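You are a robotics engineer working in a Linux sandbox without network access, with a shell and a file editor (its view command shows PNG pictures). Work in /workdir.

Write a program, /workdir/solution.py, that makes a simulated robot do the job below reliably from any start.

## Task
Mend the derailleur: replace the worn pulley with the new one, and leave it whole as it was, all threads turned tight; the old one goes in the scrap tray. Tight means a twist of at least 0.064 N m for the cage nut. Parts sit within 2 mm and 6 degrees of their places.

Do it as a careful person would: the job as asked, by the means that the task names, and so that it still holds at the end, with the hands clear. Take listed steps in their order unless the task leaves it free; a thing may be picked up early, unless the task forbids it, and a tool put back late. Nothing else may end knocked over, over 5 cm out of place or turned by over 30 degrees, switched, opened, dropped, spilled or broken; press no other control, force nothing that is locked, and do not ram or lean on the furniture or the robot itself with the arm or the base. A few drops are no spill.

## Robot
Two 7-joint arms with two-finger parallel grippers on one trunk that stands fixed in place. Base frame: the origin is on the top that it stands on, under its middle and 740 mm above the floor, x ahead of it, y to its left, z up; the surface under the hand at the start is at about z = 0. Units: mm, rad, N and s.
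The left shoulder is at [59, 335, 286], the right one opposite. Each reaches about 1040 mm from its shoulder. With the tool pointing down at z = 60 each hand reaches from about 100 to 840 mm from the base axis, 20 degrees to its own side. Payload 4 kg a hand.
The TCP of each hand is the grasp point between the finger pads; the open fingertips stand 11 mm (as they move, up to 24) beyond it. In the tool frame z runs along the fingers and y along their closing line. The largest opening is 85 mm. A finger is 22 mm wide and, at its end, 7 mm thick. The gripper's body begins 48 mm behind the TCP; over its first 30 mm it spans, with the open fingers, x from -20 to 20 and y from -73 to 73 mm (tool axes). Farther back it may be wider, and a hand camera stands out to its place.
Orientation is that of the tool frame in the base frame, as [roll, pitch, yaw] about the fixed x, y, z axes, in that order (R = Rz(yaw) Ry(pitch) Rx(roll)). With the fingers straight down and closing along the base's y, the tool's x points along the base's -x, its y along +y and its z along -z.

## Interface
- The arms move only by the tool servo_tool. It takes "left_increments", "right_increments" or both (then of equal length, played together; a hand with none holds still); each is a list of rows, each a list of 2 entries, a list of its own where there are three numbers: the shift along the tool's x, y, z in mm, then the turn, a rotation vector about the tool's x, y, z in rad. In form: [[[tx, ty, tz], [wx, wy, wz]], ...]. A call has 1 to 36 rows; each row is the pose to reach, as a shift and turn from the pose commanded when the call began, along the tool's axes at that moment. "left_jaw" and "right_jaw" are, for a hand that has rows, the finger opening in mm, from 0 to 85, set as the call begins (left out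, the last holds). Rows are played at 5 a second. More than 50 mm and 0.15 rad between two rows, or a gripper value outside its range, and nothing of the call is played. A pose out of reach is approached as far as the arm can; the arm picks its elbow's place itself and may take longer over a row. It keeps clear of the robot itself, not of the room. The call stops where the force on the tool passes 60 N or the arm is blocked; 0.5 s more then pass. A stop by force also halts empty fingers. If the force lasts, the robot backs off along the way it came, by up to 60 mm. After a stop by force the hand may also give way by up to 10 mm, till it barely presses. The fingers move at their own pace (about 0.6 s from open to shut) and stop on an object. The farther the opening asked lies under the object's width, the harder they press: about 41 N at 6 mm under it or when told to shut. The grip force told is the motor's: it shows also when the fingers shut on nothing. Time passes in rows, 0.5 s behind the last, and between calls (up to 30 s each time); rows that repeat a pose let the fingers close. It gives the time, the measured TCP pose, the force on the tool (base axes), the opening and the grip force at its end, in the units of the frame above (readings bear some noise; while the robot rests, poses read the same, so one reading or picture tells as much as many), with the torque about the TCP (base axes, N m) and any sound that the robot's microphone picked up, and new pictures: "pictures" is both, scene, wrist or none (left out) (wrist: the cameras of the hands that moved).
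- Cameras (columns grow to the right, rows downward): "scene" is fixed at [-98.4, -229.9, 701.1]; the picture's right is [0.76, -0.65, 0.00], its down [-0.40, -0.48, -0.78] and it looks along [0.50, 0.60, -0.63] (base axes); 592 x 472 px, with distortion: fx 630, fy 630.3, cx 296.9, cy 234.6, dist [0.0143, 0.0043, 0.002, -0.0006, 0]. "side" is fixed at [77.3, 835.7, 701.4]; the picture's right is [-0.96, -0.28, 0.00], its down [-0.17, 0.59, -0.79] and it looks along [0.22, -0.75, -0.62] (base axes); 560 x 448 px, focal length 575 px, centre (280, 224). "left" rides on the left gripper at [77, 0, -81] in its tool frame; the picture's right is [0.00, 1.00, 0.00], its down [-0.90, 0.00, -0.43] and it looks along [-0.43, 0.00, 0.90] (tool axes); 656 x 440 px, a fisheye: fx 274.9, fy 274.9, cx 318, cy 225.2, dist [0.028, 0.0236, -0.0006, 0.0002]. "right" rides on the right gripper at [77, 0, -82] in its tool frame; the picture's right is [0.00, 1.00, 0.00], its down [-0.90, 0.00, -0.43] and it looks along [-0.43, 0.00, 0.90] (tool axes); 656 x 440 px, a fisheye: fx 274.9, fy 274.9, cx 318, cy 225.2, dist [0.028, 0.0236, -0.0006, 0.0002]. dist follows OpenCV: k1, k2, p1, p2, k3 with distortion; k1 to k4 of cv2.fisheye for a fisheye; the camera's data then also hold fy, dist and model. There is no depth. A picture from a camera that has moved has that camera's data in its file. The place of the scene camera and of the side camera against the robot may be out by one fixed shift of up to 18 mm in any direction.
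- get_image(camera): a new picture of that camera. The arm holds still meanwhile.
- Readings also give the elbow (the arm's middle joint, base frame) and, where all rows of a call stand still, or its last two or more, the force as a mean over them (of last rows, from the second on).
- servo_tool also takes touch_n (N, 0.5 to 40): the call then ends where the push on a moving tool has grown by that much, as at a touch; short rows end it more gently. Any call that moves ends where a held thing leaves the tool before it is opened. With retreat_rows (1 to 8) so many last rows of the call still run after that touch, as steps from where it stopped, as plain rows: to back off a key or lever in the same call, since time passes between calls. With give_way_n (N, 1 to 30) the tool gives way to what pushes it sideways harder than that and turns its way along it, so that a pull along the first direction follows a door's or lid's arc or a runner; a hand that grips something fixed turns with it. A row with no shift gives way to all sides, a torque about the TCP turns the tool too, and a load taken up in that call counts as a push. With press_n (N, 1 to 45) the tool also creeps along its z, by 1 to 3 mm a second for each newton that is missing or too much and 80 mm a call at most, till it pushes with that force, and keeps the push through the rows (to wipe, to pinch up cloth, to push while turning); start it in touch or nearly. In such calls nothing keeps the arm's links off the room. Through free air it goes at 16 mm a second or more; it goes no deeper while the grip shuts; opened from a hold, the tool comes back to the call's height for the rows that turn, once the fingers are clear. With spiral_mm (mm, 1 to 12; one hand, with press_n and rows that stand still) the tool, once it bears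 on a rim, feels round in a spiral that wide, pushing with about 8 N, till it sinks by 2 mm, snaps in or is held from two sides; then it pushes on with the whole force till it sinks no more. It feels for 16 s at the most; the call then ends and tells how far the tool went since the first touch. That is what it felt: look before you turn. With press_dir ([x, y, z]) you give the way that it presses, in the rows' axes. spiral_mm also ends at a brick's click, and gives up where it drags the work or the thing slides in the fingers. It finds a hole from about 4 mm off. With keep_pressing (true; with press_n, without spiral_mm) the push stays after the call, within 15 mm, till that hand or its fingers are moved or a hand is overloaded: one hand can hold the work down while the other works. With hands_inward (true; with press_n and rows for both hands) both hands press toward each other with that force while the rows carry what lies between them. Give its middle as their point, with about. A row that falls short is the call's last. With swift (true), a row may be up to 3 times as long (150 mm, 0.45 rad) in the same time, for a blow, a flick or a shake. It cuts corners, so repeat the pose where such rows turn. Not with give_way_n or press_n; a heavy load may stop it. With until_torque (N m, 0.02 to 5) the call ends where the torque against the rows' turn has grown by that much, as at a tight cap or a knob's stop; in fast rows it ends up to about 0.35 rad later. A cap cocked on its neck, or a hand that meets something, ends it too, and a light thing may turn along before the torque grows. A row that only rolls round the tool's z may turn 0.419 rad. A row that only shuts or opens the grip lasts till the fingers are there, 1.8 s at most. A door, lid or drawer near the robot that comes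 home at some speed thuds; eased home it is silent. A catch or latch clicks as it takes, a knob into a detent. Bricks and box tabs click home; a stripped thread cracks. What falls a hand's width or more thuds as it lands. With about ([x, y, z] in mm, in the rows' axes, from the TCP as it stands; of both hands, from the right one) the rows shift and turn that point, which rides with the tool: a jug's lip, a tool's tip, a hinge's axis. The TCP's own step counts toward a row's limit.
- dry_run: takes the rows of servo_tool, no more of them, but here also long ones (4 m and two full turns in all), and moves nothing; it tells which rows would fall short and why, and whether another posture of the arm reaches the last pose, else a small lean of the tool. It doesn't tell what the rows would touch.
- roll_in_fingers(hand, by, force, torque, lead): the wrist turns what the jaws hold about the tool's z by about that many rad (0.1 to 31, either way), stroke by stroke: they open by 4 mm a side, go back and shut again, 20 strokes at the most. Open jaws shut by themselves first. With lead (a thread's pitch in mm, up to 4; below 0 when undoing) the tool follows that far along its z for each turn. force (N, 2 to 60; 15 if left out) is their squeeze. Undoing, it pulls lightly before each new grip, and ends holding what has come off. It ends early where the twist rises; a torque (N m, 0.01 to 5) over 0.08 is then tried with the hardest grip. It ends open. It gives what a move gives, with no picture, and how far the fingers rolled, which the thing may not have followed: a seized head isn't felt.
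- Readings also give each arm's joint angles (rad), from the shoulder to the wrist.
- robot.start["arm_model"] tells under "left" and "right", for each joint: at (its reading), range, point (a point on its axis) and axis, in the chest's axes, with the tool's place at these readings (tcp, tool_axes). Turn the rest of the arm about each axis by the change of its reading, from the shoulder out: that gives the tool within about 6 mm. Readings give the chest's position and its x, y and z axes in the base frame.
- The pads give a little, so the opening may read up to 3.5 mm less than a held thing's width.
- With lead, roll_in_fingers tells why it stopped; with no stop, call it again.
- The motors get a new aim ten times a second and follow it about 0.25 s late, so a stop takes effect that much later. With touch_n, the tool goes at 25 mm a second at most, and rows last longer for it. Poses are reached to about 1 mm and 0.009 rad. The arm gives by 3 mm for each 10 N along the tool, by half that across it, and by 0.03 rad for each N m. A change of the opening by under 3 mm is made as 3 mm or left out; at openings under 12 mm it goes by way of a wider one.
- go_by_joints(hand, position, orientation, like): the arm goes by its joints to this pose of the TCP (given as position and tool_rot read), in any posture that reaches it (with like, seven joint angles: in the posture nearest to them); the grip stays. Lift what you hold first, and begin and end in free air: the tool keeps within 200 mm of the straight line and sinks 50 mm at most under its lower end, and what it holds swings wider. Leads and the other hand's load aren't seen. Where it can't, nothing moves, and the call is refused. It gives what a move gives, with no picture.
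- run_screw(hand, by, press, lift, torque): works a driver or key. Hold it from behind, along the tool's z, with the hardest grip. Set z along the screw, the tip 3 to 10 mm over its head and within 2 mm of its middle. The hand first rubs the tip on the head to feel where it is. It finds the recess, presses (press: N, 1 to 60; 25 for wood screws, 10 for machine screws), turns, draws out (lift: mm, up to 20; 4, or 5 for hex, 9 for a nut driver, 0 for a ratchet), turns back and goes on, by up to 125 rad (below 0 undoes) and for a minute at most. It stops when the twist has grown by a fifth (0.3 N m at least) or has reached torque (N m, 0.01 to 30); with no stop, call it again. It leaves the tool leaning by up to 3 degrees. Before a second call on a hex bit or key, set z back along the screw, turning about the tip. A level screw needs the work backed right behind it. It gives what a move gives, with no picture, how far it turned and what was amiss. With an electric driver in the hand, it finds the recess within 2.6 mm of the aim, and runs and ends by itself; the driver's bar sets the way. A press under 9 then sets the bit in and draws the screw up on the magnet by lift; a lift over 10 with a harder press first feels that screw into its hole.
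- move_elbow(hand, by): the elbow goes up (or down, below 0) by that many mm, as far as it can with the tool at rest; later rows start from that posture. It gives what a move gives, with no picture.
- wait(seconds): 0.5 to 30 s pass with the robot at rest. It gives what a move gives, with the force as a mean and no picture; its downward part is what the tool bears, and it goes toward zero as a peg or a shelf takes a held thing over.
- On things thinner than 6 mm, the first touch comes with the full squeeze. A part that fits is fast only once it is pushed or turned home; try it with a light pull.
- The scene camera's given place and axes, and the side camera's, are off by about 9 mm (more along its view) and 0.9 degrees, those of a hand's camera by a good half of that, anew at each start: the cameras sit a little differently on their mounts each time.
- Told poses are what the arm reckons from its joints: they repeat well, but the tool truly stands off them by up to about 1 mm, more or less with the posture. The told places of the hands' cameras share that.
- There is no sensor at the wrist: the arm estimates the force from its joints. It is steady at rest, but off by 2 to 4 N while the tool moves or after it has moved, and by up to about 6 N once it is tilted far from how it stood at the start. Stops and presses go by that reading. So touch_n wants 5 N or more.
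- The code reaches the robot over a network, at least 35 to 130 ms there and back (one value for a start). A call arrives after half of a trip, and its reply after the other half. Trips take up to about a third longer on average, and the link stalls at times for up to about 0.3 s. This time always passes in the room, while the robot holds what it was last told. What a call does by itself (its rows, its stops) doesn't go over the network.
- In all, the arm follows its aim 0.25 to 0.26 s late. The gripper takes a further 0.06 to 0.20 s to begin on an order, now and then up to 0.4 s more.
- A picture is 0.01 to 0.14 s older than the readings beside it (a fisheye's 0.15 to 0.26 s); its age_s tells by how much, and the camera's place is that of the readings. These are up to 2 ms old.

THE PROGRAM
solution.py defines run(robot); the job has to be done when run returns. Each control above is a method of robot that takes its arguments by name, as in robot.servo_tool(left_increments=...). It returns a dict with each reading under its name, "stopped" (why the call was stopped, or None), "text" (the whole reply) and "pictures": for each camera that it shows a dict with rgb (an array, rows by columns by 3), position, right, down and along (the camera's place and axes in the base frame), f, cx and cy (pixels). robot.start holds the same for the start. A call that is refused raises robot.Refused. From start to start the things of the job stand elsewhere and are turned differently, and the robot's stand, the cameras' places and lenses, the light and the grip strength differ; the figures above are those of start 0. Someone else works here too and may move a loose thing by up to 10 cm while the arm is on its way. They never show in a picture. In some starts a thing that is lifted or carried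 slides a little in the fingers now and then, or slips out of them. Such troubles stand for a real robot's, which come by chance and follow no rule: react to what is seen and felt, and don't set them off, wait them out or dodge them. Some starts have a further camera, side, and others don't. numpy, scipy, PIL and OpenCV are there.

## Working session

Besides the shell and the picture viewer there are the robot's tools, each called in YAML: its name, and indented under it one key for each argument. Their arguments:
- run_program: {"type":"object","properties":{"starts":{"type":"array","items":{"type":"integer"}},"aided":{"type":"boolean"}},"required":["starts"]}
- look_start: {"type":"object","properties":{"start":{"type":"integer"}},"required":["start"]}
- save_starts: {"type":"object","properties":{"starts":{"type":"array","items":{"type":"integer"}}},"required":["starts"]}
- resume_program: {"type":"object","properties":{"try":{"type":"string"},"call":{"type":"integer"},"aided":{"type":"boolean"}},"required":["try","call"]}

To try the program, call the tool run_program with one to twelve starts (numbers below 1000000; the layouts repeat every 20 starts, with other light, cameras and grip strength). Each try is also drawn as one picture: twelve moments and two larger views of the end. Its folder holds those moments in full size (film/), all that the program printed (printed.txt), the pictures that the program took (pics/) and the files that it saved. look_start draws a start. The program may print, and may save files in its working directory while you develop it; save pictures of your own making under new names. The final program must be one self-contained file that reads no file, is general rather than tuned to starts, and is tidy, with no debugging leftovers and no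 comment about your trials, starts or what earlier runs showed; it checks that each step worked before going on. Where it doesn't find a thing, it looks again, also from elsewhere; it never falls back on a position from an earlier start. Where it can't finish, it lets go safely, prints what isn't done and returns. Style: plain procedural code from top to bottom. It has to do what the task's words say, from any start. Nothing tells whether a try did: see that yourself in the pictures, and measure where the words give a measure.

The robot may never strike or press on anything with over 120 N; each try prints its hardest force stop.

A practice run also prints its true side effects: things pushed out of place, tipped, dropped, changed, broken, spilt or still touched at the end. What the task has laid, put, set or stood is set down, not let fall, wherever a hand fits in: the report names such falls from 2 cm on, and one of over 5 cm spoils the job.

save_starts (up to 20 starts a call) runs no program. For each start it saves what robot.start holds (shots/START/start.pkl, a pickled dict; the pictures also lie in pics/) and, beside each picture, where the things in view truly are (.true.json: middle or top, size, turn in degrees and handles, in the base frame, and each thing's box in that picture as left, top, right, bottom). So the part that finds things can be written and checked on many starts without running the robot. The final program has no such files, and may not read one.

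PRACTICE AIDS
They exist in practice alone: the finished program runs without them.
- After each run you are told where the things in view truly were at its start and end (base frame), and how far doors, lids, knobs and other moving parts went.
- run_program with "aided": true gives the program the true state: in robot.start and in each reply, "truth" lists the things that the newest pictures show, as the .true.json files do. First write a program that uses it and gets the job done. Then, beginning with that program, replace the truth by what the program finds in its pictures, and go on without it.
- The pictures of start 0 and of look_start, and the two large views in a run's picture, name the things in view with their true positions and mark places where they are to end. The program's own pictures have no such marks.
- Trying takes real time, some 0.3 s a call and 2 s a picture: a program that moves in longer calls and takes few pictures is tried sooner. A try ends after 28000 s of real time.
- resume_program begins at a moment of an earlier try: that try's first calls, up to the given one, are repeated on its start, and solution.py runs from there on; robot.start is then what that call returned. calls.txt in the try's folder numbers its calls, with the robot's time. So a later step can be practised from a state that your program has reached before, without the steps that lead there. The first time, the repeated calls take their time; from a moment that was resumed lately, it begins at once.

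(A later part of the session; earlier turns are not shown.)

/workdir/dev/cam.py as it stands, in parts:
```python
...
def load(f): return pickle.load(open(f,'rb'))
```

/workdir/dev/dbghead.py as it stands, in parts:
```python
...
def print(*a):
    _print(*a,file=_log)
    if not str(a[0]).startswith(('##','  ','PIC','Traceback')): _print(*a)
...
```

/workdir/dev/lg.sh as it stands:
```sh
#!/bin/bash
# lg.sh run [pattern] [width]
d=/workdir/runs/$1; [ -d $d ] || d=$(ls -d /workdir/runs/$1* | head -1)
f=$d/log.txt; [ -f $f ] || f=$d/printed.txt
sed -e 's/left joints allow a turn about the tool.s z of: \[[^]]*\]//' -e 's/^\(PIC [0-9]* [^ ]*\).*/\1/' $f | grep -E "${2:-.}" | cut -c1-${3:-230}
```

```bash
cd /workdir; cat > /tmp/j.py <<'E'
import pickle,glob,sys,numpy as np
np.set_printoptions(precision=2,suppress=True,linewidth=200)
run=sys.argv[1]; a=int(sys.argv[2]); b=int(sys.argv[3])
for f in sorted(glob.glob(f'/workdir/runs/{run}/v*.pkl'))[a:b]:
    d=pickle.load(open(f,'rb')); l=d['last']
    print(f[-7:-4],d['where'][-40:],np.array(l['left_position']).round(0),np.array(l['left_joint angles']),np.array(l['left_elbow']).round(0))
E
python3 /tmp/j.py 019_start60 0 100; grep -h "out of reach" runs/01[6-9]*/log.txt | grep -v "let_go\|handle/park" | sed -e 's/left joints allow.*//' | cut -c1-330
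```

```text
001 find_stand/look_at/look [316. 288. 320.] [ 0.29 -0.12  0.12  1.92  0.02  1.33 -1.76] [ 16. 349. 704.]
002 calibrate/look_at/look [356. 249. 186.] [ 0.33  0.17  0.07  2.12 -0.01  0.86 -1.83] [128. 313. 701.]
003 calibrate/look_at/look [316. 354. 145.] [-0.32  0.16 -0.25  2.32  0.06  0.67  1.59] [120. 356. 702.]
004 calibrate/look_at/look [261. 298. 146.] [-0.02  0.04 -0.18  2.46  0.02  0.65 -0.18] [ 75. 336. 706.]
005 calibrate/look_at/look [276. 242. 146.] [ 0.25  0.1  -0.14  2.38  0.03  0.65 -2.  ] [103. 325. 704.]
006 calibrate/look_at/look [316. 242. 146.] [ 0.22  0.18 -0.12  2.29  0.04  0.68 -1.94] [134. 319. 700.]
007 calibrate/sight_stand/look_at/look [316. 246. 146.] [ 0.23  0.18 -0.1   2.29  0.04  0.68 -1.93] [133. 318. 700.]
008 look_round/look_at/look [315. 150. 259.] [ 0.42  0.08 -0.21  1.94  0.02  1.12 -2.22] [ 91. 322. 705.]
009 look_round/look_at/look [205. 279. 259.] [ 0.26 -0.34 -0.04  2.28 -0.02  1.2  -1.87] [-74. 371. 683.]
010 look_round/look_at/look [314. 440. 259.] [ 0.06 -0.03  0.47  2.05  0.01  1.11 -1.18] [ 51. 337. 706.]
011 look_round/look_at/look [390. 280. 259.] [ 0.33  0.12  0.2   1.9  -0.03  1.12 -1.69] [108. 319. 704.]
012 look_round/look_at/look [314. 320. 259.] [ 0.28 -0.08  0.23  2.1   0.02  1.12 -1.64] [ 32. 344. 705.]
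013 handle/handle/look_round/look_at/look [316. 151. 259.] [ 0.54  0.07 -0.08  1.95  0.01  1.12 -2.19] [ 88. 320. 706.]
014 handle/handle/look_round/look_at/look [205. 279. 258.] [ 0.39 -0.34  0.04  2.28  0.01  1.2  -1.94] [-68. 388. 683.]
015 handle/handle/look_round/look_at/look [314. 440. 259.] [ 0.19 -0.04  0.59  2.06  0.02  1.11 -1.19] [ 49. 339. 706.]
016 handle/handle/look_round/look_at/look [390. 280. 259.] [ 0.44  0.11  0.33  1.91 -0.04  1.13 -1.67] [108. 314. 704.]
017 handle/handle/look_round/look_at/look [315. 320. 259.] [ 0.4  -0.08  0.34  2.1   0.03  1.12 -1.65] [ 32. 348. 705.]
018 ake_off/unscrew/sight_stand/look_at/look [315. 248. 146.] [ 0.5   0.17  0.22  2.3  -0.06  0.68 -1.82] [126. 301. 700.]
019 h_for/search_for/look_round/look_at/look [316. 149. 259.] [ 1.    0.07  0.41  1.96 -0.03  1.12 -2.15] [ 82. 307. 705.]
020 h_for/search_for/look_round/look_at/look [205. 279. 259.] [ 0.92 -0.38  0.37  2.29  0.14  1.22 -2.2 ] [-30. 457. 677.]
021 h_for/search_for/look_round/look_at/look [314. 440. 259.] [ 0.96 -0.15  1.26  2.07  0.16  1.13 -1.35] [ 36. 382. 703.]
022 h_for/search_for/look_round/look_at/look [390. 280. 259.] [ 1.06  0.17  1.06  1.92 -0.16  1.15 -1.52] [105. 268. 700.]
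023 h_for/search_for/look_round/look_at/look [315. 320. 259.] [ 1.13 -0.17  0.97  2.11  0.15  1.13 -1.81] [ 40. 391. 702.]
024 handle/fish_out/look_closer/look_at/look [364. 370. 160.] [ 0.7   0.31  1.04  2.19 -0.36  0.83 -1.01] [168. 250. 685.]
025 handle/handle/pick_up/look_at/look [381. 355. 146.] [ 0.62  0.35  0.89  2.17 -0.38  0.78 -1.06] [186. 249. 679.]
026 handle/handle/pick_up/look [379. 408.  77.] [ 0.19  0.49  0.58  2.23 -0.51  0.55 -0.24] [259. 298. 655.]
027 handle/handle/look_round/look_at/look [315. 150. 258.] [ 1.2   0.07  0.63  1.97 -0.04  1.12 -2.13] [ 77. 303. 705.]
028 handle/handle/look_round/look_at/look [205. 279. 259.] [ 1.16 -0.43  0.5   2.29  0.21  1.24 -2.35] [ -4. 492. 669.]
029 handle/handle/look_round/look_at/look [314. 439. 259.] [ 1.29 -0.43  1.3   2.07  0.44  1.23 -1.75] [ 22. 496. 671.]
030 handle/handle/look_round/look_at/look [390. 280. 259.] [ 2.16 -0.29  1.8   1.92  0.31  1.17 -2.06] [136. 419. 690.]
031 handle/handle/look_round/look_at/look [315. 320. 259.] [ 1.37 -0.26  1.11  2.11  0.25  1.15 -1.95] [ 49. 431. 694.]
032 ake_off/unscrew/sight_stand/look_at/look [315. 248. 146.] [ 1.25  0.28  1.14  2.32 -0.37  0.74 -1.42] [107. 219. 689.]
033 h_for/search_for/look_round/look_at/look [315. 149. 259.] [ 1.21  0.07  0.64  1.97 -0.04  1.12 -2.12] [ 77. 303. 705.]
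034 h_for/search_for/look_round/look_at/look [205. 279. 259.] [ 1.17 -0.43  0.5   2.29  0.21  1.24 -2.35] [ -2. 493. 669.]
035 h_for/search_for/look_round/look_at/look [314. 439. 258.] [ 1.28 -0.43  1.3   2.07  0.44  1.23 -1.74] [ 22. 494. 671.]
036 h_for/search_for/look_round/look_at/look [390. 280. 259.] [ 2.15 -0.29  1.79  1.93  0.31  1.17 -2.06] [135. 420. 690.]
037 h_for/search_for/look_round/look_at/look [315. 319. 259.] [ 1.37 -0.26  1.11  2.11  0.25  1.15 -1.95] [ 49. 431. 694.]
038 handle/fish_out/look_closer/look_at/look [393. 332. 161.] [ 2.27 -0.43  2.08  2.11  0.49  0.87 -2.06] [181. 450. 671.]
039 handle/handle/pick_up/look_at/look [405. 343. 146.] [ 2.29 -0.5   2.1   2.1   0.58  0.85 -2.1 ] [200. 468. 658.]
040 handle/handle/pick_up/look [406. 385.  77.] [ 2.3  -0.65  2.26  2.17  0.81  0.7  -2.11] [239. 506. 624.]
041 handle/handle/look_round/look_at/look [315. 150. 259.] [ 2.5  -0.18  1.77  1.98  0.2   1.13 -2.39] [124. 361. 701.]
042 handle/handle/look_round/look_at/look [205. 279. 259.] [ 1.48 -0.53  0.63  2.3   0.31  1.3  -2.57] [ 47. 538. 652.]
043 handle/handle/look_round/look_at/look [314. 439. 258.] [ 1.48 -0.7   1.18  2.07  0.65  1.42 -2.08] [ 44. 595. 612.]
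044 handle/handle/look_round/look_at/look [389. 280. 259.] [ 2.12 -0.46  1.58  1.93  0.49  1.25 -2.28] [166. 478. 665.]
045 handle/handle/look_round/look_at/look [314. 319. 259.] [ 1.59 -0.4   1.17  2.12  0.39  1.22 -2.16] [ 72. 489. 675.]
046 handle/take_off/sight_stand/look_at/look [314. 248. 146.] [ 2.41 -0.36  1.91  2.33  0.52  0.76 -2.44] [176. 416. 681.]
047 dbg_failure/look [217. 117. 101.] [ 3.06 -0.85  1.62  2.41  1.08  1.02 -2.19] [372. 343. 568.]
048 dbg_failure/look_at/look [314. 279. 259.] [ 1.89 -0.52  1.18  2.1   0.5   1.29 -2.48] [132. 522. 653.]
  719.1 rt961 handle/handle/scrap/land/feel/move p[361.5 155.   45.1] e[0.9 1.2 4.7] F[0.5, 0.8, 0.4] Tz-0.07 w44.0/44.5 left hand out of reach, approached as far as the arm can: row 11 (row 11: joint 1, 7 at its end (1 is at the shoulder); short by 5.0 mm and 0.017 rad) | 
  721.0 rt962 handle/handle/scrap/land/feel/move p[362.5 156.4  43. ] e[ 1.   1.4 16.6] F[2.7, 0.9, 1.6] Tz-0.06 w44.0/44.1 left hand out of reach, approached as far as the arm can: row 5 (row 5: joint 1, 7 at its end (1 is at the shoulder); short by 3.0 mm and 0.017 rad) | 
  768.4 rt988 handle/handle/pick_up/land/feel/move p[256.4 181.4  41.1] e[ 1.8  0.7 12.3] F[1.4, 0.1, 2.0] Tz0.13 w53.2/0.0 left hand out of reach, approached as far as the arm can: row 5 (row 5: joint 1, 4, 7 at its end (1 is at the shoulder); short by 3.0 mm and 0.0 rad) | 
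  1150.0 rt1400 handle/handle/fish_out/park/land/feel/move p[458.4 210.3  60.3] e[ 1.4  1.8 20.3] F[1.3, -1.2, 0.0] Tz0.32 w15.9/44.7 left hand out of reach, approached as far as the arm can: row 13 (row 13: joint 1, 7 at its end (1 is at the shoulder); short by 5.0 mm and 0.017 rad) | 
  1153.8 rt1414 handle/handle/fish_out/park/land/feel/move p[460.1 211.8  47.6] e[1.7 1.5 4.9] F[1.1, -1.0, 2.9] Tz0.27 w15.9/44.3 left hand out of reach, approached as far as the arm can: row 15 (row 15: joint 1, 7 at its end (1 is at the shoulder); short by 3.0 mm and 0.017 rad) | 
  1154.6 rt1418 handle/handle/fish_out/park/land/feel/move p[460.  211.5  46. ] e[ 1.6  1.2 20. ] F[2.0, -1.1, 3.8] Tz0.27 w15.9/45.1 left hand out of reach, approached as far as the arm can: row 1 (row 1: joint 1, 7 at its end (1 is at the shoulder); short by 4.0 mm and 0.017 rad) | 
  1474.0 rt1741 handle/handle/fish_out/look_at/fly/fly/move p[142.1 391.6 168.3] e[ 56.1 -20.   22.5] F[2.4, 0.6, 0.9] Tz0.02 w85.3/0.1 left hand out of reach, approached as far as the arm can: row 9 (row 9: the arm would meet the robot's body; short by 7.0 mm and 0.017 rad) | 
  1480.9 rt1745 dbg_failure/look_at/fly/fly/move p[105.9 402.6 153.9] e[-258.3  123.2 -104.9] F[-0.3, 0.7, 0.5] Tz0.29 w85.3/0.1 left hand out of reach, approached as far as the arm can: row 1 (row 1: the arm would meet the robot's body; short by 6.0 mm and 0.017 rad) | 
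  1484.2 rt1856 handle/handle/fish_out/park/carry/fly/fly/move p[282.1 205.7 153.2] e[2.5 6.1 0.2] F[-0.8, 3.2, -2.2] Tz-0.07 w14.0/20.5 left hand out of reach, approached as far as the arm can: row 13 (row 13: joint 1, 7 at its end (1 is at the shoulder); short by 7.0 mm and 0.035 rad) | 
  1485.1 rt1857 handle/handle/fish_out/park/move p[283.1 206.7 151. ] e[ 1.   1.  78.2] F[-1.5, 2.2, -1.0] Tz-0.07 w14.0/20.7 left hand out of reach, approached as far as the arm can: row 1 (row 1: joint 1, 7 at its end (1 is at the shoulder); short by 13.0 mm and 0.0 rad) | 
  1486.2 rt1858 handle/handle/fish_out/park/land/feel/move p[283.  207.9 147.5] e[-0.1  1.2 54.9] F[-1.6, 1.6, -0.5] Tz0.11 w14.0/20.9 left hand out of reach, approached as far as the arm can: row 2 (row 2: joint 1, 7 at its end (1 is at the shoulder); short by 5.0 mm and 0.0 rad) | 
```

```bash
cd /workdir; for r in 60 63 65 69 70 71; do echo "== $r"; grep -v "^  \|Traceback" runs/019_start$r/printed.txt | cut -c1-700; done
```

```text
== 60
first  park DROP L t- (48,108,14 t90 e0) f+
second park DROP L t- (78,70,15 t0 e2) f+
Not finished: Refused('row 1 steps farther than a row can; nothing moved')
Not done: take off the cage plate, take off the dust shield, scrap the worn pulley, fit the new pulley, fit the dust shield, fit the cage plate, fit the first cage nut, fit the second cage nut
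Refused: row 1 steps farther than a row can; nothing moved
== 63
first  park DROP L t- (138,98,6 t0 e1) f+
dust s park DROP L t- (-31,96,12 t0 e2) f+
worn p scra DROP L t- (5,-91,21 t0 e9) f- (16,-91,23 t0 e10) f+
cage p put_ t- (102,-136,14 t0 e4) f+ DROP L t- (0,-19,101 t15 e1) f+
first  put_ DROP L t- (-43,-23,35 t90 e1) f+ t- (42,96,15 t90 e0) f+
second put_ DROP L t- (3,-73,17 t90 e2) f+ t- (40,95,16 t90 e1) f+
The derailleur is mended.
== 65
first  park DROP L t- (27,98,14 t0 e2) f+
second park DROP L t- (-63,-11,14 t0 e0) f+
cage p park DROP L t- (98,-42,14 t180 e3) f+
dust s park DROP L t- (-51,60,33 t1 e1) f+
dust s put_ DROP L t- (-75,66,13 t0 e3) f- (-74,73,11 t0 e3) f- (-101,132,11 t0 e1) f- (-99,128,11 t0 e2) f+
second put_ DROP L t- (-38,-33,36 t0 e1) f+
The derailleur is mended.
== 69
first  park DROP L t- (4,72,15 t0 e1) f+
second park DROP L t- (142,57,4 t90 e2) f- (150,54,4 t90 e2) f- (151,57,5 t90 e2) f- (153,55,5 t90 e3) f- (159,44,6 t90 e11) f- (159,46,5 t90 e2) f- (159,50,6 t90 e7) f- (159,2,10 t90 e45) f- (159,5,10 t90 e41) f- (159,6,9 t90 e40) f- (159,12,8 t90 e35) f- (159,15,7 t90 e32) f- (159,52,6 t90 e11) f- (159,50,6 t90 e10)
Not finished: Failed('the second cage nut could not be put in its place')
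Not done: take off the second cage nut, take off the cage plate, take off the dust shield, scrap the worn pulley, fit the new pulley, fit the dust shield, fit the cage plate, fit the first cage nut, fit the second cage nut
== 70
first  park DROP L t- (17,63,35 t0 e1) f+
cage p park DROP L t- (-23,123,12 t0 e3) f+
worn p scra DROP L t- (16,-92,21 t170 e7) f+
dust s put_ DROP L t- (83,23,12 t180 e3) f+
cage p put_ DROP L t- (-23,107,19 t0 e8) f+ t+
first  put_ DROP L t- (144,-73,4 t90 e4) f+ t- (40,97,16 t90 e3)
Not finished: Refused('row 1 steps farther than a row can; nothing moved')
Not done: fit the first cage nut, fit the second cage nut
Refused: row 1 steps farther than a row can; nothing moved
== 71
cage p park DROP L t- (70,-62,14 t0 e3) f+
dust s park DROP L t- (-21,88,12 t0 e2) f+
new pu put_ DROP L t- (-69,-101,14 t0 e3) f+
first  put_ DROP L t- (26,-26,64 t90 e3) f- (26,-26,63 t90 e3) f+ t- (0,7,91 t90 e120) f- (0,7,92 t90 e120) f- (45,87,14 t90 e2) f+ t- (52,-112,15 t0 e201) f- (50,-113,16 t0 e202) f- (19,-22,77 t90 e135) f- (49,-113,16 t0 e203) f- (53,-113,16 t0 e201) f- (-40,-207,23 t90 e315) f- (-42,-206,23 t90 e314)
Not finished: Failed('the first cage nut could not be put in its place')
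Not done: fit the first cage nut, fit the second cage nut
```

```bash
cd /workdir; dev/lg.sh 019_start71 '^##|^>>|fit .*(look_closer|pick_up)|slipped' 170 | sed 's#handle/handle/##; s#/<genexpr>/match##' | head -70
```

```text
## calibrated 93.6 [  3.136  -4.128   9.016  -0.001  -0.003  -0.005 315.359 431.807 314.962 367.869] [ 0.1 -0.   0.   0.1  0.3  0.  -0.2 -0.  -0.1  0.1  0.1 -0.1 -0.   0.
## calibrated 93.86364791498325 [  3.136  -4.013   8.777  -0.001  -0.003  -0.005 315.358 431.807 314.962 367.869] [ 0.1 -0.   0.   0.1  0.3  0.  -0.2 -0.  -0.1  0.1  0.1 
## studs [[-31.797  -0.222]
## board [220 129] [219 158]
## board [220 128] [219 158]
## CHECK ck_park_first_cage_nut.pkl 97.3
## gripped first cage nut [-0.42 -0.05 24.74] 12.2
## park first cage nut [360.402 496.009   9.764] -0.9013736866801665
## board [220 129] [218 158]
## CHECK ck_park_second_cage_nut.pkl 247.8
## gripped second cage nut [ 0.05 -0.04 24.24] 12.2
## park second cage nut [405.173 484.348   9.764] -0.09992078907558977
## board [220 129] [219 158]
## CHECK ck_park_cage_plate.pkl 404.6
## gripped cage plate [ 0.51  0.1  24.04] 16.0
The cage plate slipped out of the fingers.
## attempt 0 cage plate take False
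## searched cage plate (array([385.6, 337.5,  14.5]), array([-0.081,  0.038,  0.996]), np.float64(0.8999479479688566))
   fit 37 1 fish_out/look_closer/best_fit [386.17 336.04  16.48] 1.561 score 0.60
## grip choice (array([385.741, 316.058,  34.957]), np.float64(-4.72), np.float64(0.0), 23.8) 28.43752560329792
## gripped cage plate [-20.05  -0.3   24.16] 16.0
## park cage plate [414.346 313.036   9.764] 0.18044086529927483
## attempt 1 cage plate fish True
## grip choice (array([414.853, 313.159,  33.814]), np.float64(-1.58), np.float64(0.0), 24.8) 2.220446049250313e-16
   fit 38 1 pick_up/best_fit [415.67 320.93  13.76] 1.557 score 0.60
## grip choice (array([415.669, 320.927,  33.814]), np.float64(-1.58), np.float64(0.0), 24.8) 8.008820565340491
   fit 39 1 pick_up/match [414.8  321.05  13.76] 1.560 score 0.80
## crossing cage plate [415.67 320.93  13.76] [415.23 320.93  13.59] 0.8791287967101857 0.6015519612302536 0.7982077728993561
## ground -0.048146686541208794
## gripped cage plate [-0.23 -0.57 23.68] 16.0
## park cage plate [414.346 313.036   9.764] -0.04727515799365989
## board [217 112] [219 158]
## CHECK ck_park_dust_shield.pkl 568.5
## gripped dust shield [ 0.29 -0.38 24.24] 22.8
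The dust shield slipped out of the fingers.
## attempt 0 dust shield take False
## searched dust shield (array([293.7, 488.2,  13. ]), array([0.01 , 0.126, 0.992]), np.float64(0.7369978704435101))
   fit 51 1 fish_out/look_closer/best_fit [293.27 488.57  14.77] 3.718 score 0.79
## grip choice (array([293.267, 488.567,  33.55 ]), np.float64(-1.58), np.float64(0.0), 40.0) 0.28347665594203114
## gripped dust shield [ 0.06 -0.37 23.34] 22.8
## park dust shield [270.257 549.932   9.764] 0.4005610207059007
## attempt 1 dust shield fish True
## grip choice (array([270.191, 550.365,  33.55 ]), np.float64(-1.58), np.float64(0.0), 28.5) 0.0
   fit 52 1 pick_up/best_fit [270.27 550.31  13.36] -0.588 score 0.89
## grip choice (array([270.267, 550.305,  33.55 ]), np.float64(-1.64), np.float64(0.0), 28.5) 0.059105838530109533
   fit 53 1 pick_up/match [269.99 549.99  13.36] -0.266 score 0.96
## crossing dust shield [270.27 550.31  13.36] [270.16 550.47  14.24] 0.2375701328755437 0.887303532226649 0.9596612971721571
## ground 0.006012476670207434
## gripped dust shield [ 0.28  0.31 23.53] 22.8
## park dust shield [270.257 549.932   9.764] -0.19511905782766092
## board [217 112] [219 158]
## CHECK ck_scrap_worn_pulley.pkl 717.5
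## gripped worn pulley [-0.2  -0.05 22.64] 44.1
## grip choice (array([318.278, 232.839,  36.345]), np.float64(-1.63), np.float64(-0.0), 53.0) 0.050918361270038126
## scrap -0.8999454434682264
## board [218 112] [219 158]
## CHECK ck_put_on_new_pulley.pkl 782.2
## grip choice (array([209.792, 281.297,  31.097]), np.float64(-2.87), np.float64(0.35000000000000003), 52.7) 90.974974774412
   fit 66 1 pick_up/best_fit [202.3  278.74  17.76] 0.293 score 0.64
   fit 66 2 pick_up/best_fit [205.66 279.58  25.76] 0.282 score 0.73
## grip choice (array([211.696, 277.781,  39.438]), np.float64(-3.43), np.float64(0.30000000000000004), 52.7) 34.50800900750866
   fit 67 1 pick_up/match [205.44 279.49  25.76] 0.276 score 0.72
## crossing new pulley [205.66 279.58  25.76] [205.63 279.52  25.87] 0.19433741703616225 0.7257961410436519 0.7179307566083033
## ground -8.32645921415362
## gripped new pulley [ 0.57  0.41 22.44] 43.7
The new pulley slipped out of the fingers.
## attempt 0 new pulley take False
## searched new pulley (array([245.5, 298.8,  15. ]), array([0.042, 0.071, 0.997]), np.float64(0.8272984555425414))
   fit 73 1 fish_out/look_closer/best_fit [244.55 296.71  18.97] 0.342 score 0.58
## grip choice (array([242.071, 296.726,  33.706]), np.float64(-3.15), np.float64(0.25), 60.7) 21.9948214094867
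```

```bash
cd /workdir; cat > /tmp/tr.py <<'E'
import re,sys
run,name=sys.argv[1],sys.argv[2]
last=None
for l in open(f'/workdir/runs/{run}/log.txt'):
    if l.startswith('PIC'):
        m=re.findall(r'(?:^| )('+name+r'\[[^]]*\]/[^ \n]*)',l)
        if m and m!=last: print(l.split()[1],l.split()[2][-50:],m); last=m
E
grep -m1 "^PIC 12" runs/019_start71/log.txt; python3 /tmp/tr.py 019_start71 '[a-z_]*tray'; echo; for r in runs/01[6-9]*; do python3 /tmp/tr.py ${r#runs/} 'scrap_tray' | wc -l | xargs echo -n " ${r#runs/}"; done; echo;  dev/lg.sh 019_start71 '^##|^>>|fit .*(look_closer|pick_up)|slipped' 170 | sed 's#handle/handle/##; s#/<genexpr>/match##' | sed -n '/ck_put_on_first/,$p' | head -70
```

```text
PIC 12 look_round/look_at/look dust_shield[315, 432, 88]/-90.0/0 pulley[205, 280, 21]/-90.0/0 dust_shield[315, 368, 88]/-90.0/0 pulley[315, 368, 82]/-90.0/0 outer_cage_plate[315, 400, 92]/-90.0/0 cage_nut[315, 432, 98]/-90.0/0 cage_nut[315, 368, 98]/-90.0/0 worn_pulley[315, 432, 82]/-90.0/0 scrap_tray[325, 242, 13]/-90.0/None derailleur_stand[315, 396, 56]/-90.0/0 scrap_tray[325, 242, 22]/-90.0/0
1 find_stand/look_at/look ['scrap_tray[325, 242, 13]/-90.0/None']
2 calibrate/look_at/look ['scrap_tray[325, 242, 13]/-90.0/None', 'scrap_tray[325, 242, 22]/-90.0/0']
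38 handle/handle/pick_up/look_at/look ['scrap_tray[321, 236, 13]/-93.0/None', 'scrap_tray[321, 236, 22]/-93.0/0']
42 handle/handle/look_round/look_at/look ['scrap_tray[321, 236, 13]/-93.0/None']
43 handle/handle/look_round/look_at/look ['scrap_tray[321, 236, 13]/-93.0/None', 'scrap_tray[321, 236, 22]/-93.0/0']
48 ndle/search_for/search_for/look_round/look_at/look ['scrap_tray[321, 236, 13]/-93.0/None']
49 ndle/search_for/search_for/look_round/look_at/look ['scrap_tray[321, 236, 13]/-93.0/None', 'scrap_tray[321, 236, 22]/-93.0/0']
56 handle/handle/look_round/look_at/look ['scrap_tray[321, 236, 13]/-93.0/None']
57 handle/handle/look_round/look_at/look ['scrap_tray[321, 236, 13]/-93.0/None', 'scrap_tray[321, 236, 22]/-93.0/0']
63 handle/handle/look_round/look_at/look ['scrap_tray[321, 236, 13]/-93.0/None']
64 handle/handle/look_round/look_at/look ['scrap_tray[321, 236, 13]/-93.0/None', 'scrap_tray[321, 236, 22]/-93.0/0']
70 ndle/search_for/search_for/look_round/look_at/look ['scrap_tray[321, 236, 13]/-93.0/None']
71 ndle/search_for/search_for/look_round/look_at/look ['scrap_tray[321, 236, 13]/-93.0/None', 'scrap_tray[321, 236, 22]/-93.0/0']
79 handle/handle/look_round/look_at/look ['scrap_tray[321, 236, 13]/-93.0/None']
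80 handle/handle/look_round/look_at/look ['scrap_tray[321, 236, 13]/-93.0/None', 'scrap_tray[321, 236, 22]/-93.0/0']
87 handle/handle/look_round/look_at/look ['scrap_tray[321, 236, 13]/-93.0/None']
88 handle/handle/look_round/look_at/look ['scrap_tray[321, 236, 13]/-93.0/None', 'scrap_tray[321, 236, 22]/-93.0/0']
95 handle/handle/look_round/look_at/look ['scrap_tray[321, 236, 13]/-93.0/None']
96 handle/handle/look_round/look_at/look ['scrap_tray[321, 236, 13]/-93.0/None', 'scrap_tray[321, 236, 22]/-93.0/0']
103 ndle/search_for/search_for/look_round/look_at/look ['scrap_tray[321, 236, 13]/-93.0/None']
104 ndle/search_for/search_for/look_round/look_at/look ['scrap_tray[321, 236, 13]/-93.0/None', 'scrap_tray[321, 236, 22]/-93.0/0']
109 ndle/search_for/search_for/look_round/look_at/look ['scrap_tray[321, 236, 13]/-93.0/None']
110 ndle/search_for/search_for/look_round/look_at/look ['scrap_tray[321, 236, 13]/-93.0/None', 'scrap_tray[321, 236, 22]/-93.0/0']
116 ndle/search_for/search_for/look_round/look_at/look ['scrap_tray[321, 236, 13]/-93.0/None']
117 ndle/search_for/search_for/look_round/look_at/look ['scrap_tray[321, 236, 13]/-93.0/None', 'scrap_tray[321, 236, 22]/-93.0/0']
122 ndle/search_for/search_for/look_round/look_at/look ['scrap_tray[321, 236, 13]/-93.0/None']
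123 ndle/search_for/search_for/look_round/look_at/look ['scrap_tray[321, 236, 13]/-93.0/None', 'scrap_tray[321, 236, 22]/-93.0/0']
128 ndle/search_for/search_for/look_round/look_at/look ['scrap_tray[321, 236, 13]/-93.0/None']
129 ndle/search_for/search_for/look_round/look_at/look ['scrap_tray[321, 236, 13]/-93.0/None', 'scrap_tray[321, 236, 22]/-93.0/0']
135 ndle/search_for/search_for/look_round/look_at/look ['scrap_tray[321, 236, 13]/-93.0/None']
136 ndle/search_for/search_for/look_round/look_at/look ['scrap_tray[321, 236, 13]/-93.0/None', 'scrap_tray[321, 236, 22]/-93.0/0']
139 ndle/search_for/search_for/look_round/look_at/look ['scrap_tray[321, 235, 13]/-93.0/None', 'scrap_tray[321, 235, 22]/-93.0/0']
141 ndle/search_for/search_for/look_round/look_at/look ['scrap_tray[321, 235, 13]/-93.0/None']
142 ndle/search_for/search_for/look_round/look_at/look ['scrap_tray[321, 235, 13]/-93.0/None', 'scrap_tray[321, 235, 22]/-93.0/0']
147 ndle/search_for/search_for/look_round/look_at/look ['scrap_tray[321, 235, 13]/-93.0/None']
148 ndle/search_for/search_for/look_round/look_at/look ['scrap_tray[321, 235, 13]/-93.0/None', 'scrap_tray[321, 235, 22]/-93.0/0']
153 ndle/search_for/search_for/look_round/look_at/look ['scrap_tray[321, 235, 13]/-93.0/None']
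154 ndle/search_for/search_for/look_round/look_at/look ['scrap_tray[321, 235, 13]/-93.0/None', 'scrap_tray[321, 235, 22]/-93.0/0']
157 ndle/search_for/search_for/look_round/look_at/look ['scrap_tray[321, 236, 13]/-92.0/None', 'scrap_tray[321, 236, 22]/-92.0/0']
159 ndle/search_for/search_for/look_round/look_at/look ['scrap_tray[321, 236, 13]/-92.0/None']
160 ndle/search_for/search_for/look_round/look_at/look ['scrap_tray[321, 236, 13]/-92.0/None', 'scrap_tray[321, 236, 22]/-92.0/0']
163 ndle/search_for/search_for/look_round/look_at/look ['scrap_tray[312, 258, 13]/-114.0/None', 'scrap_tray[312, 258, 22]/-114.0/0']

 016_start10 0 016_start11 0 016_start12 0 016_start13 0 016_start15 0 016_start3 0 016_start4 0 016_start5 0 016_start6 0 016_start7 0 016_start8 0 016_start9 0 017_start10 6 017_start11 18 017_start12 17 017_start15 1 017_start21 6 017_start23 2 017_start32 5 017_start33 5 017_start35 4 017_start8 1 018_start40 35 018_start41 7 018_start43 4 018_start46 10 018_start50 2 018_start51 38 019_start60 1 019_start63 9 019_start65 4 019_start69 2 019_start70 6 019_start71 42 019_start73 7 019_start77 3
## CHECK ck_put_on_first_cage_nut.pkl 1085.2
## grip choice (array([359.959, 495.827,  34.761]), np.float64(-1.58), 0.0, 21.0) 7.191391082672638e-05
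   fit 98 1 pick_up/best_fit [360.82 497.16  18.76] 0.498 score 0.94
   fit 98 2 pick_up/nut_on_its_side/match [362.32 495.98  18.76] 2.647 score 0.53
## grip choice (array([360.82 , 497.159,  34.761]), np.float64(-1.6), 0.0, 21.0) 0.020614252645497544
   fit 99 1 pick_up/match [360.19 497.49  18.76] 0.537 score 0.91
## crossing first cage nut [360.82 497.16  18.76] [360.49 497.07  18.08] 0.6557354381468399 0.9423622413308037 0.9141583474231572
## ground -0.045844101931237446
## gripped first cage nut [-0.19 -0.11 24.38] 12.2
## in hand first cage nut [ 0.37 -0.38] 0.5626511887748022
The first cage nut slipped out of the fingers.
## attempt 0 first cage nut take False
## searched first cage nut (array([342. , 373.1,  64.4]), array([ 0.47 , -0.037,  0.882]), np.float64(0.7361134401540691))
   fit 106 1 fish_out/look_closer/best_fit [337.22 374.7   68.85] 0.524 score 0.55
   fit 106 2 fish_out/look_closer/nut_on_its_side/match [340.85 374.44  70.35] 1.891 score 0.69
## grip choice (array([352.215, 374.384,  79.948]), np.float64(-3.15), np.float64(0.5), 29.0) 457.03223398872797
## attempt 1 first cage nut fish False
## searched first cage nut (array([341.8, 373.6,  63.9]), array([0.597, 0.133, 0.791]), np.float64(0.8375614277519463))
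   fit 112 1 fish_out/look_closer/best_fit [342.7  375.98  68.42] 0.881 score 0.57
   fit 112 2 fish_out/look_closer/nut_on_its_side/match [345.99 376.1   69.92] 1.950 score 0.64
## grip choice (array([349.988, 376.078,  82.416]), np.float64(-3.15), np.float64(0.0), 29.0) 191.18080960013714
## gripped first cage nut [-4.45  0.01 23.56] 9.1
## park first cage nut [360.207 496.131   9.764] 8.971352742657587
## attempt 2 first cage nut fish True
## grip choice (array([360.08 , 495.894,  34.761]), np.float64(-1.58), 0.0, 21.0) 0.0
   fit 113 1 pick_up/best_fit [359.93 490.59  18.76] 1.007 score 0.52
## attempt 3 first cage nut take False
## searched first cage nut (array([314.7, 407.8,  91.8]), array([0.026, 0.349, 0.937]), np.float64(0.6618208394394569))
   fit 119 1 fish_out/look_closer/best_fit [319.75 413.77  96.28] 0.215 score 0.26
   fit 119 2 fish_out/look_closer/nut_on_its_side/match [317.89 414.16  97.78] 1.061 score 0.38
## grip choice (array([314.737, 407.775, 118.861]), np.float64(-1.58), np.float64(0.0), 29.0) 2.1593050136686154
## attempt 4 first cage nut fish False
## searched first cage nut (array([314.6, 407.8,  92. ]), array([0.007, 0.341, 0.94 ]), np.float64(0.6767677977687659))
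   fit 125 1 fish_out/look_closer/best_fit [318.   414.48  96.55] 0.763 score 0.26
   fit 125 2 fish_out/look_closer/nut_on_its_side/match [320.2  412.77  98.05] 1.447 score 0.35
## grip choice (array([312.589, 404.316, 118.861]), np.float64(-5.24), np.float64(0.0), 29.0) 4.176650909221323
## attempt 5 first cage nut fish False
## searched first cage nut (array([361.1, 487. ,  14.4]), array([0.052, 0.131, 0.99 ]), np.float64(0.12670555992470411))
   fit 131 1 fish_out/look_closer/best_fit [359.87 490.54  18.87] -0.023 score 0.51
   fit 131 2 fish_out/look_closer/nut_on_its_side/match [359.84 488.97  20.37] -0.009 score 0.90
## grip choice (array([359.843, 488.969,  34.761]), np.float64(-4.72), np.float64(0.0), 29.0) 25.0
## gripped first cage nut [-0.32  0.14 23.74] 8.7
## park first cage nut [360.207 496.131   9.764] 0.4004929299279638
## attempt 6 first cage nut fish True
## grip choice (array([359.96 , 496.014,  34.761]), np.float64(-1.58), 0.0, 21.0) 0.0
   fit 132 1 pick_up/best_fit [358.64 496.8   18.76] 0.460 score 0.48
## attempt 7 first cage nut take False
## searched first cage nut (array([334. , 377.5,  78.9]), array([0.683, 0.363, 0.634]), np.float64(0.04753485496109817))
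## searched first cage nut (array([367.6, 287.2,  15. ]), array([0.164, 0.002, 0.986]), np.float64(1.178282878434984))
   fit 138 1 fish_out/look_closer/best_fit [363.03 283.87  19.51] -0.059 score 0.17
   fit 138 2 fish_out/look_closer/nut_on_its_side/match [362.66 283.88  21.01] 3.138 score 0.33
## grip choice (array([367.679, 298.587,  31.86 ]), np.float64(-4.72), np.float64(-0.5), 29.0) 364.30856751757307
## attempt 8 first cage nut fish False
## searched first cage nut (array([333.2, 378.6,  80.9]), array([0.714, 0.363, 0.599]), np.float64(0.09815168274986727))
## searched first cage nut (array([365.6, 286.7,  16.3]), array([0.186, 0.051, 0.981]), np.float64(1.2062360945035153))
   fit 144 1 fish_out/look_closer/best_fit [363.27 284.68  20.81] -0.080 score 0.18
   fit 144 2 fish_out/look_closer/nut_on_its_side/match [361.38 282.82  22.31] 3.079 score 0.31
## grip choice (array([365.561, 286.745,  34.811]), np.float64(-5.05), np.float64(0.0), 29.0) 379.75769484069036
## attempt 9 first cage nut fish False
## searched first cage nut (array([334.6, 377.8,  77.5]), array([0.745, 0.236, 0.624]), np.float64(0.14496405921924346))
   fit 150 1 fish_out/look_closer/best_fit [338.46 382.5   81.96] 0.842 score 0.54
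   fit 150 2 fish_out/look_closer/nut_on_its_side/match [338.87 382.25  83.46] 1.934 score 0.65
## grip choice (array([350.236, 382.196,  93.057]), np.float64(-3.15), np.float64(0.5), 29.0) 296.03456587005945
## attempt 10 first cage nut fish False
## searched first cage nut (array([337.4, 378.1,  62.9]), array([ 0.897, -0.038,  0.44 ]), np.float64(-0.14492602165309423))
## searched first cage nut (array([364.5, 285.9,  16.6]), array([0.306, 0.126, 0.943]), np.float64(1.224815374188339))
   fit 156 1 fish_out/look_closer/best_fit [362.56 284.61  21.14] 0.004 score 0.17
   fit 156 2 fish_out/look_closer/nut_on_its_side/match [362.57 282.64  22.64] 3.090 score 0.35
## grip choice (array([364.487, 285.909,  35.134]), np.float64(-2.62), np.float64(0.0), 29.0) 375.49737663845497
## attempt 11 first cage nut fish FalseTraceback (most recent call last):
  File "/tmp/tr.py", line 4, in <module>
    for l in open(f'/workdir/runs/{run}/log.txt'):
             ~~~~^^^^^^^^^^^^^^^^^^^^^^^^^^^^^^^^
FileNotFoundError: [Errno 2] No such file or directory: '/workdir/runs/016_start10/log.txt'
Traceback (most recent call last):
  File "/tmp/tr.py", line 4, in <module>
    for l in open(f'/workdir/runs/{run}/log.txt'):
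             ~~~~^^^^^^^^^^^^^^^^^^^^^^^^^^^^^^^^
FileNotFoundError: [Errno 2] No such file or directory: '/workdir/runs/016_start11/log.txt'
Traceback (most recent call last):
  File "/tmp/tr.py", line 4, in <module>
    for l in open(f'/workdir/runs/{run}/log.txt'):
             ~~~~^^^^^^^^^^^^^^^^^^^^^^^^^^^^^^^^
FileNotFoundError: [Errno 2] No such file or directory: '/workdir/runs/016_start12/log.txt'
Traceback (most recent call last):
  File "/tmp/tr.py", line 4, in <module>
    for l in open(f'/workdir/runs/{run}/log.txt'):
             ~~~~^^^^^^^^^^^^^^^^^^^^^^^^^^^^^^^^
FileNotFoundError: [Errno 2] No such file or directory: '/workdir/runs/016_start13/log.txt'
Traceback (most recent call last):
  File "/tmp/tr.py", line 4, in <module>
    for l in open(f'/workdir/runs/{run}/log.txt'):
             ~~~~^^^^^^^^^^^^^^^^^^^^^^^^^^^^^^^^
FileNotFoundError: [Errno 2] No such file or directory: '/workdir/runs/016_start15/log.txt'
Traceback (most recent call last):
  File "/tmp/tr.py", line 4, in <module>
    for l in open(f'/workdir/runs/{run}/log.txt'):
             ~~~~^^^^^^^^^^^^^^^^^^^^^^^^^^^^^^^^
FileNotFoundError: [Errno 2] No such file or directory: '/workdir/runs/016_start3/log.txt'
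Traceback (most recent call last):
  File "/tmp/tr.py", line 4, in <module>
    for l in open(f'/workdir/runs/{run}/log.txt'):
             ~~~~^^^^^^^^^^^^^^^^^^^^^^^^^^^^^^^^
FileNotFoundError: [Errno 2] No such file or directory: '/workdir/runs/016_start4/log.txt'
Traceback (most recent call last):
  File "/tmp/tr.py", line 4, in <module>
    for l in open(f'/workdir/runs/{run}/log.txt'):
             ~~~~^^^^^^^^^^^^^^^^^^^^^^^^^^^^^^^^
FileNotFoundError: [Errno 2] No such file or directory: '/workdir/runs/016_start5/log.txt'
Traceback (most recent call last):
  File "/tmp/tr.py", line 4, in <module>
    for l in open(f'/workdir/runs/{run}/log.txt'):
             ~~~~^^^^^^^^^^^^^^^^^^^^^^^^^^^^^^^^
FileNotFoundError: [Errno 2] No such file or directory: '/workdir/runs/016_start6/log.txt'
Traceback (most recent call last):
  File "/tmp/tr.py", line 4, in <module>
    for l in open(f'/workdir/runs/{run}/log.txt'):
             ~~~~^^^^^^^^^^^^^^^^^^^^^^^^^^^^^^^^
FileNotFoundError: [Errno 2] No such file or directory: '/workdir/runs/016_start7/log.txt'
Traceback (most recent call last):
  File "/tmp/tr.py", line 4, in <module>
    for l in open(f'/workdir/runs/{run}/log.txt'):
             ~~~~^^^^^^^^^^^^^^^^^^^^^^^^^^^^^^^^
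FileNotFoundError: [Errno 2] No such file or directory: '/workdir/runs/016_start8/log.txt'
Traceback (most recent call last):
  File "/tmp/tr.py", line 4, in <module>
    for l in open(f'/workdir/runs/{run}/log.txt'):
             ~~~~^^^^^^^^^^^^^^^^^^^^^^^^^^^^^^^^
FileNotFoundError: [Errno 2] No such file or directory: '/workdir/runs/016_start9/log.txt'
```

```bash
cd /workdir; python3 -c "
import cv2,numpy as np
a=cv2.imread('runs/019_start71/board012.png'); b=cv2.imread('runs/019_start71/board044.png') 
import glob; print(glob.glob('runs/019_start71/board*'))
cv2.imwrite('/tmp/a.png',np.hstack([a,b]))"
```

```text
['runs/019_start71/board018.png', 'runs/019_start71/board030.png', 'runs/019_start71/board044.png', 'runs/019_start71/board097.png', 'runs/019_start71/board081.png', 'runs/019_start71/board089.png', 'runs/019_start71/board013.png', 'runs/019_start71/board058.png', 'runs/019_start71/board065.png', 'runs/019_start71/board024.png'][ WARN:0@0.009] global loadsave.cpp:275 findDecoder imread_('runs/019_start71/board012.png'): can't open/read file: check file path/integrity
Traceback (most recent call last):
  File "<string>", line 5, in <module>
    cv2.imwrite('/tmp/a.png',np.hstack([a,b]))
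                             ~~~~~~~~~^^^^^^^
ValueError: all the input arrays must have same number of dimensions, but the array at index 0 has 1 dimension(s) and the array at index 1 has 3 dimension(s)
```

View /tmp/a.png

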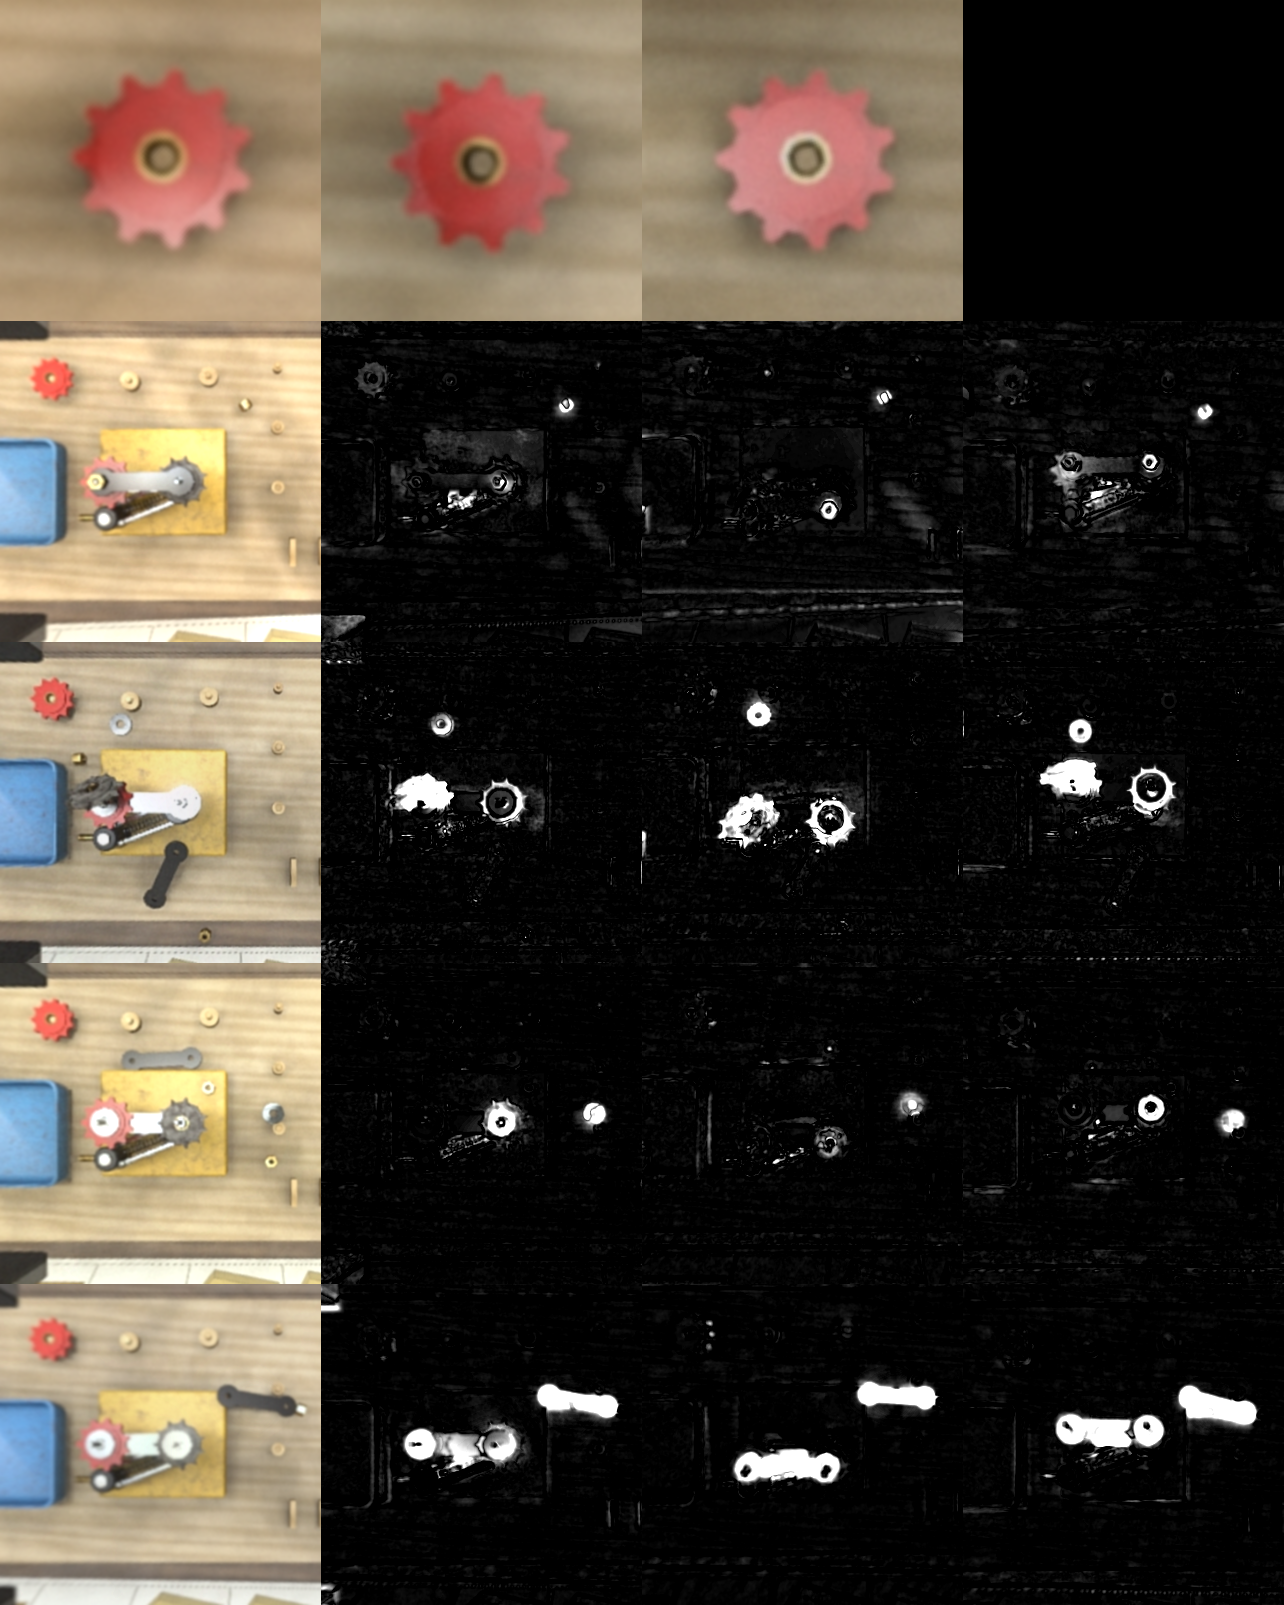

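```bash
cd /workdir; python3 -c "
import cv2,numpy as np
a=cv2.imread('runs/019_start71/board013.png'); b=cv2.imread('runs/019_start71/board058.png') 
cv2.imwrite('/tmp/b1.png',np.hstack([a[100:500],b[100:500]]))"
```

```text
(no output)
```

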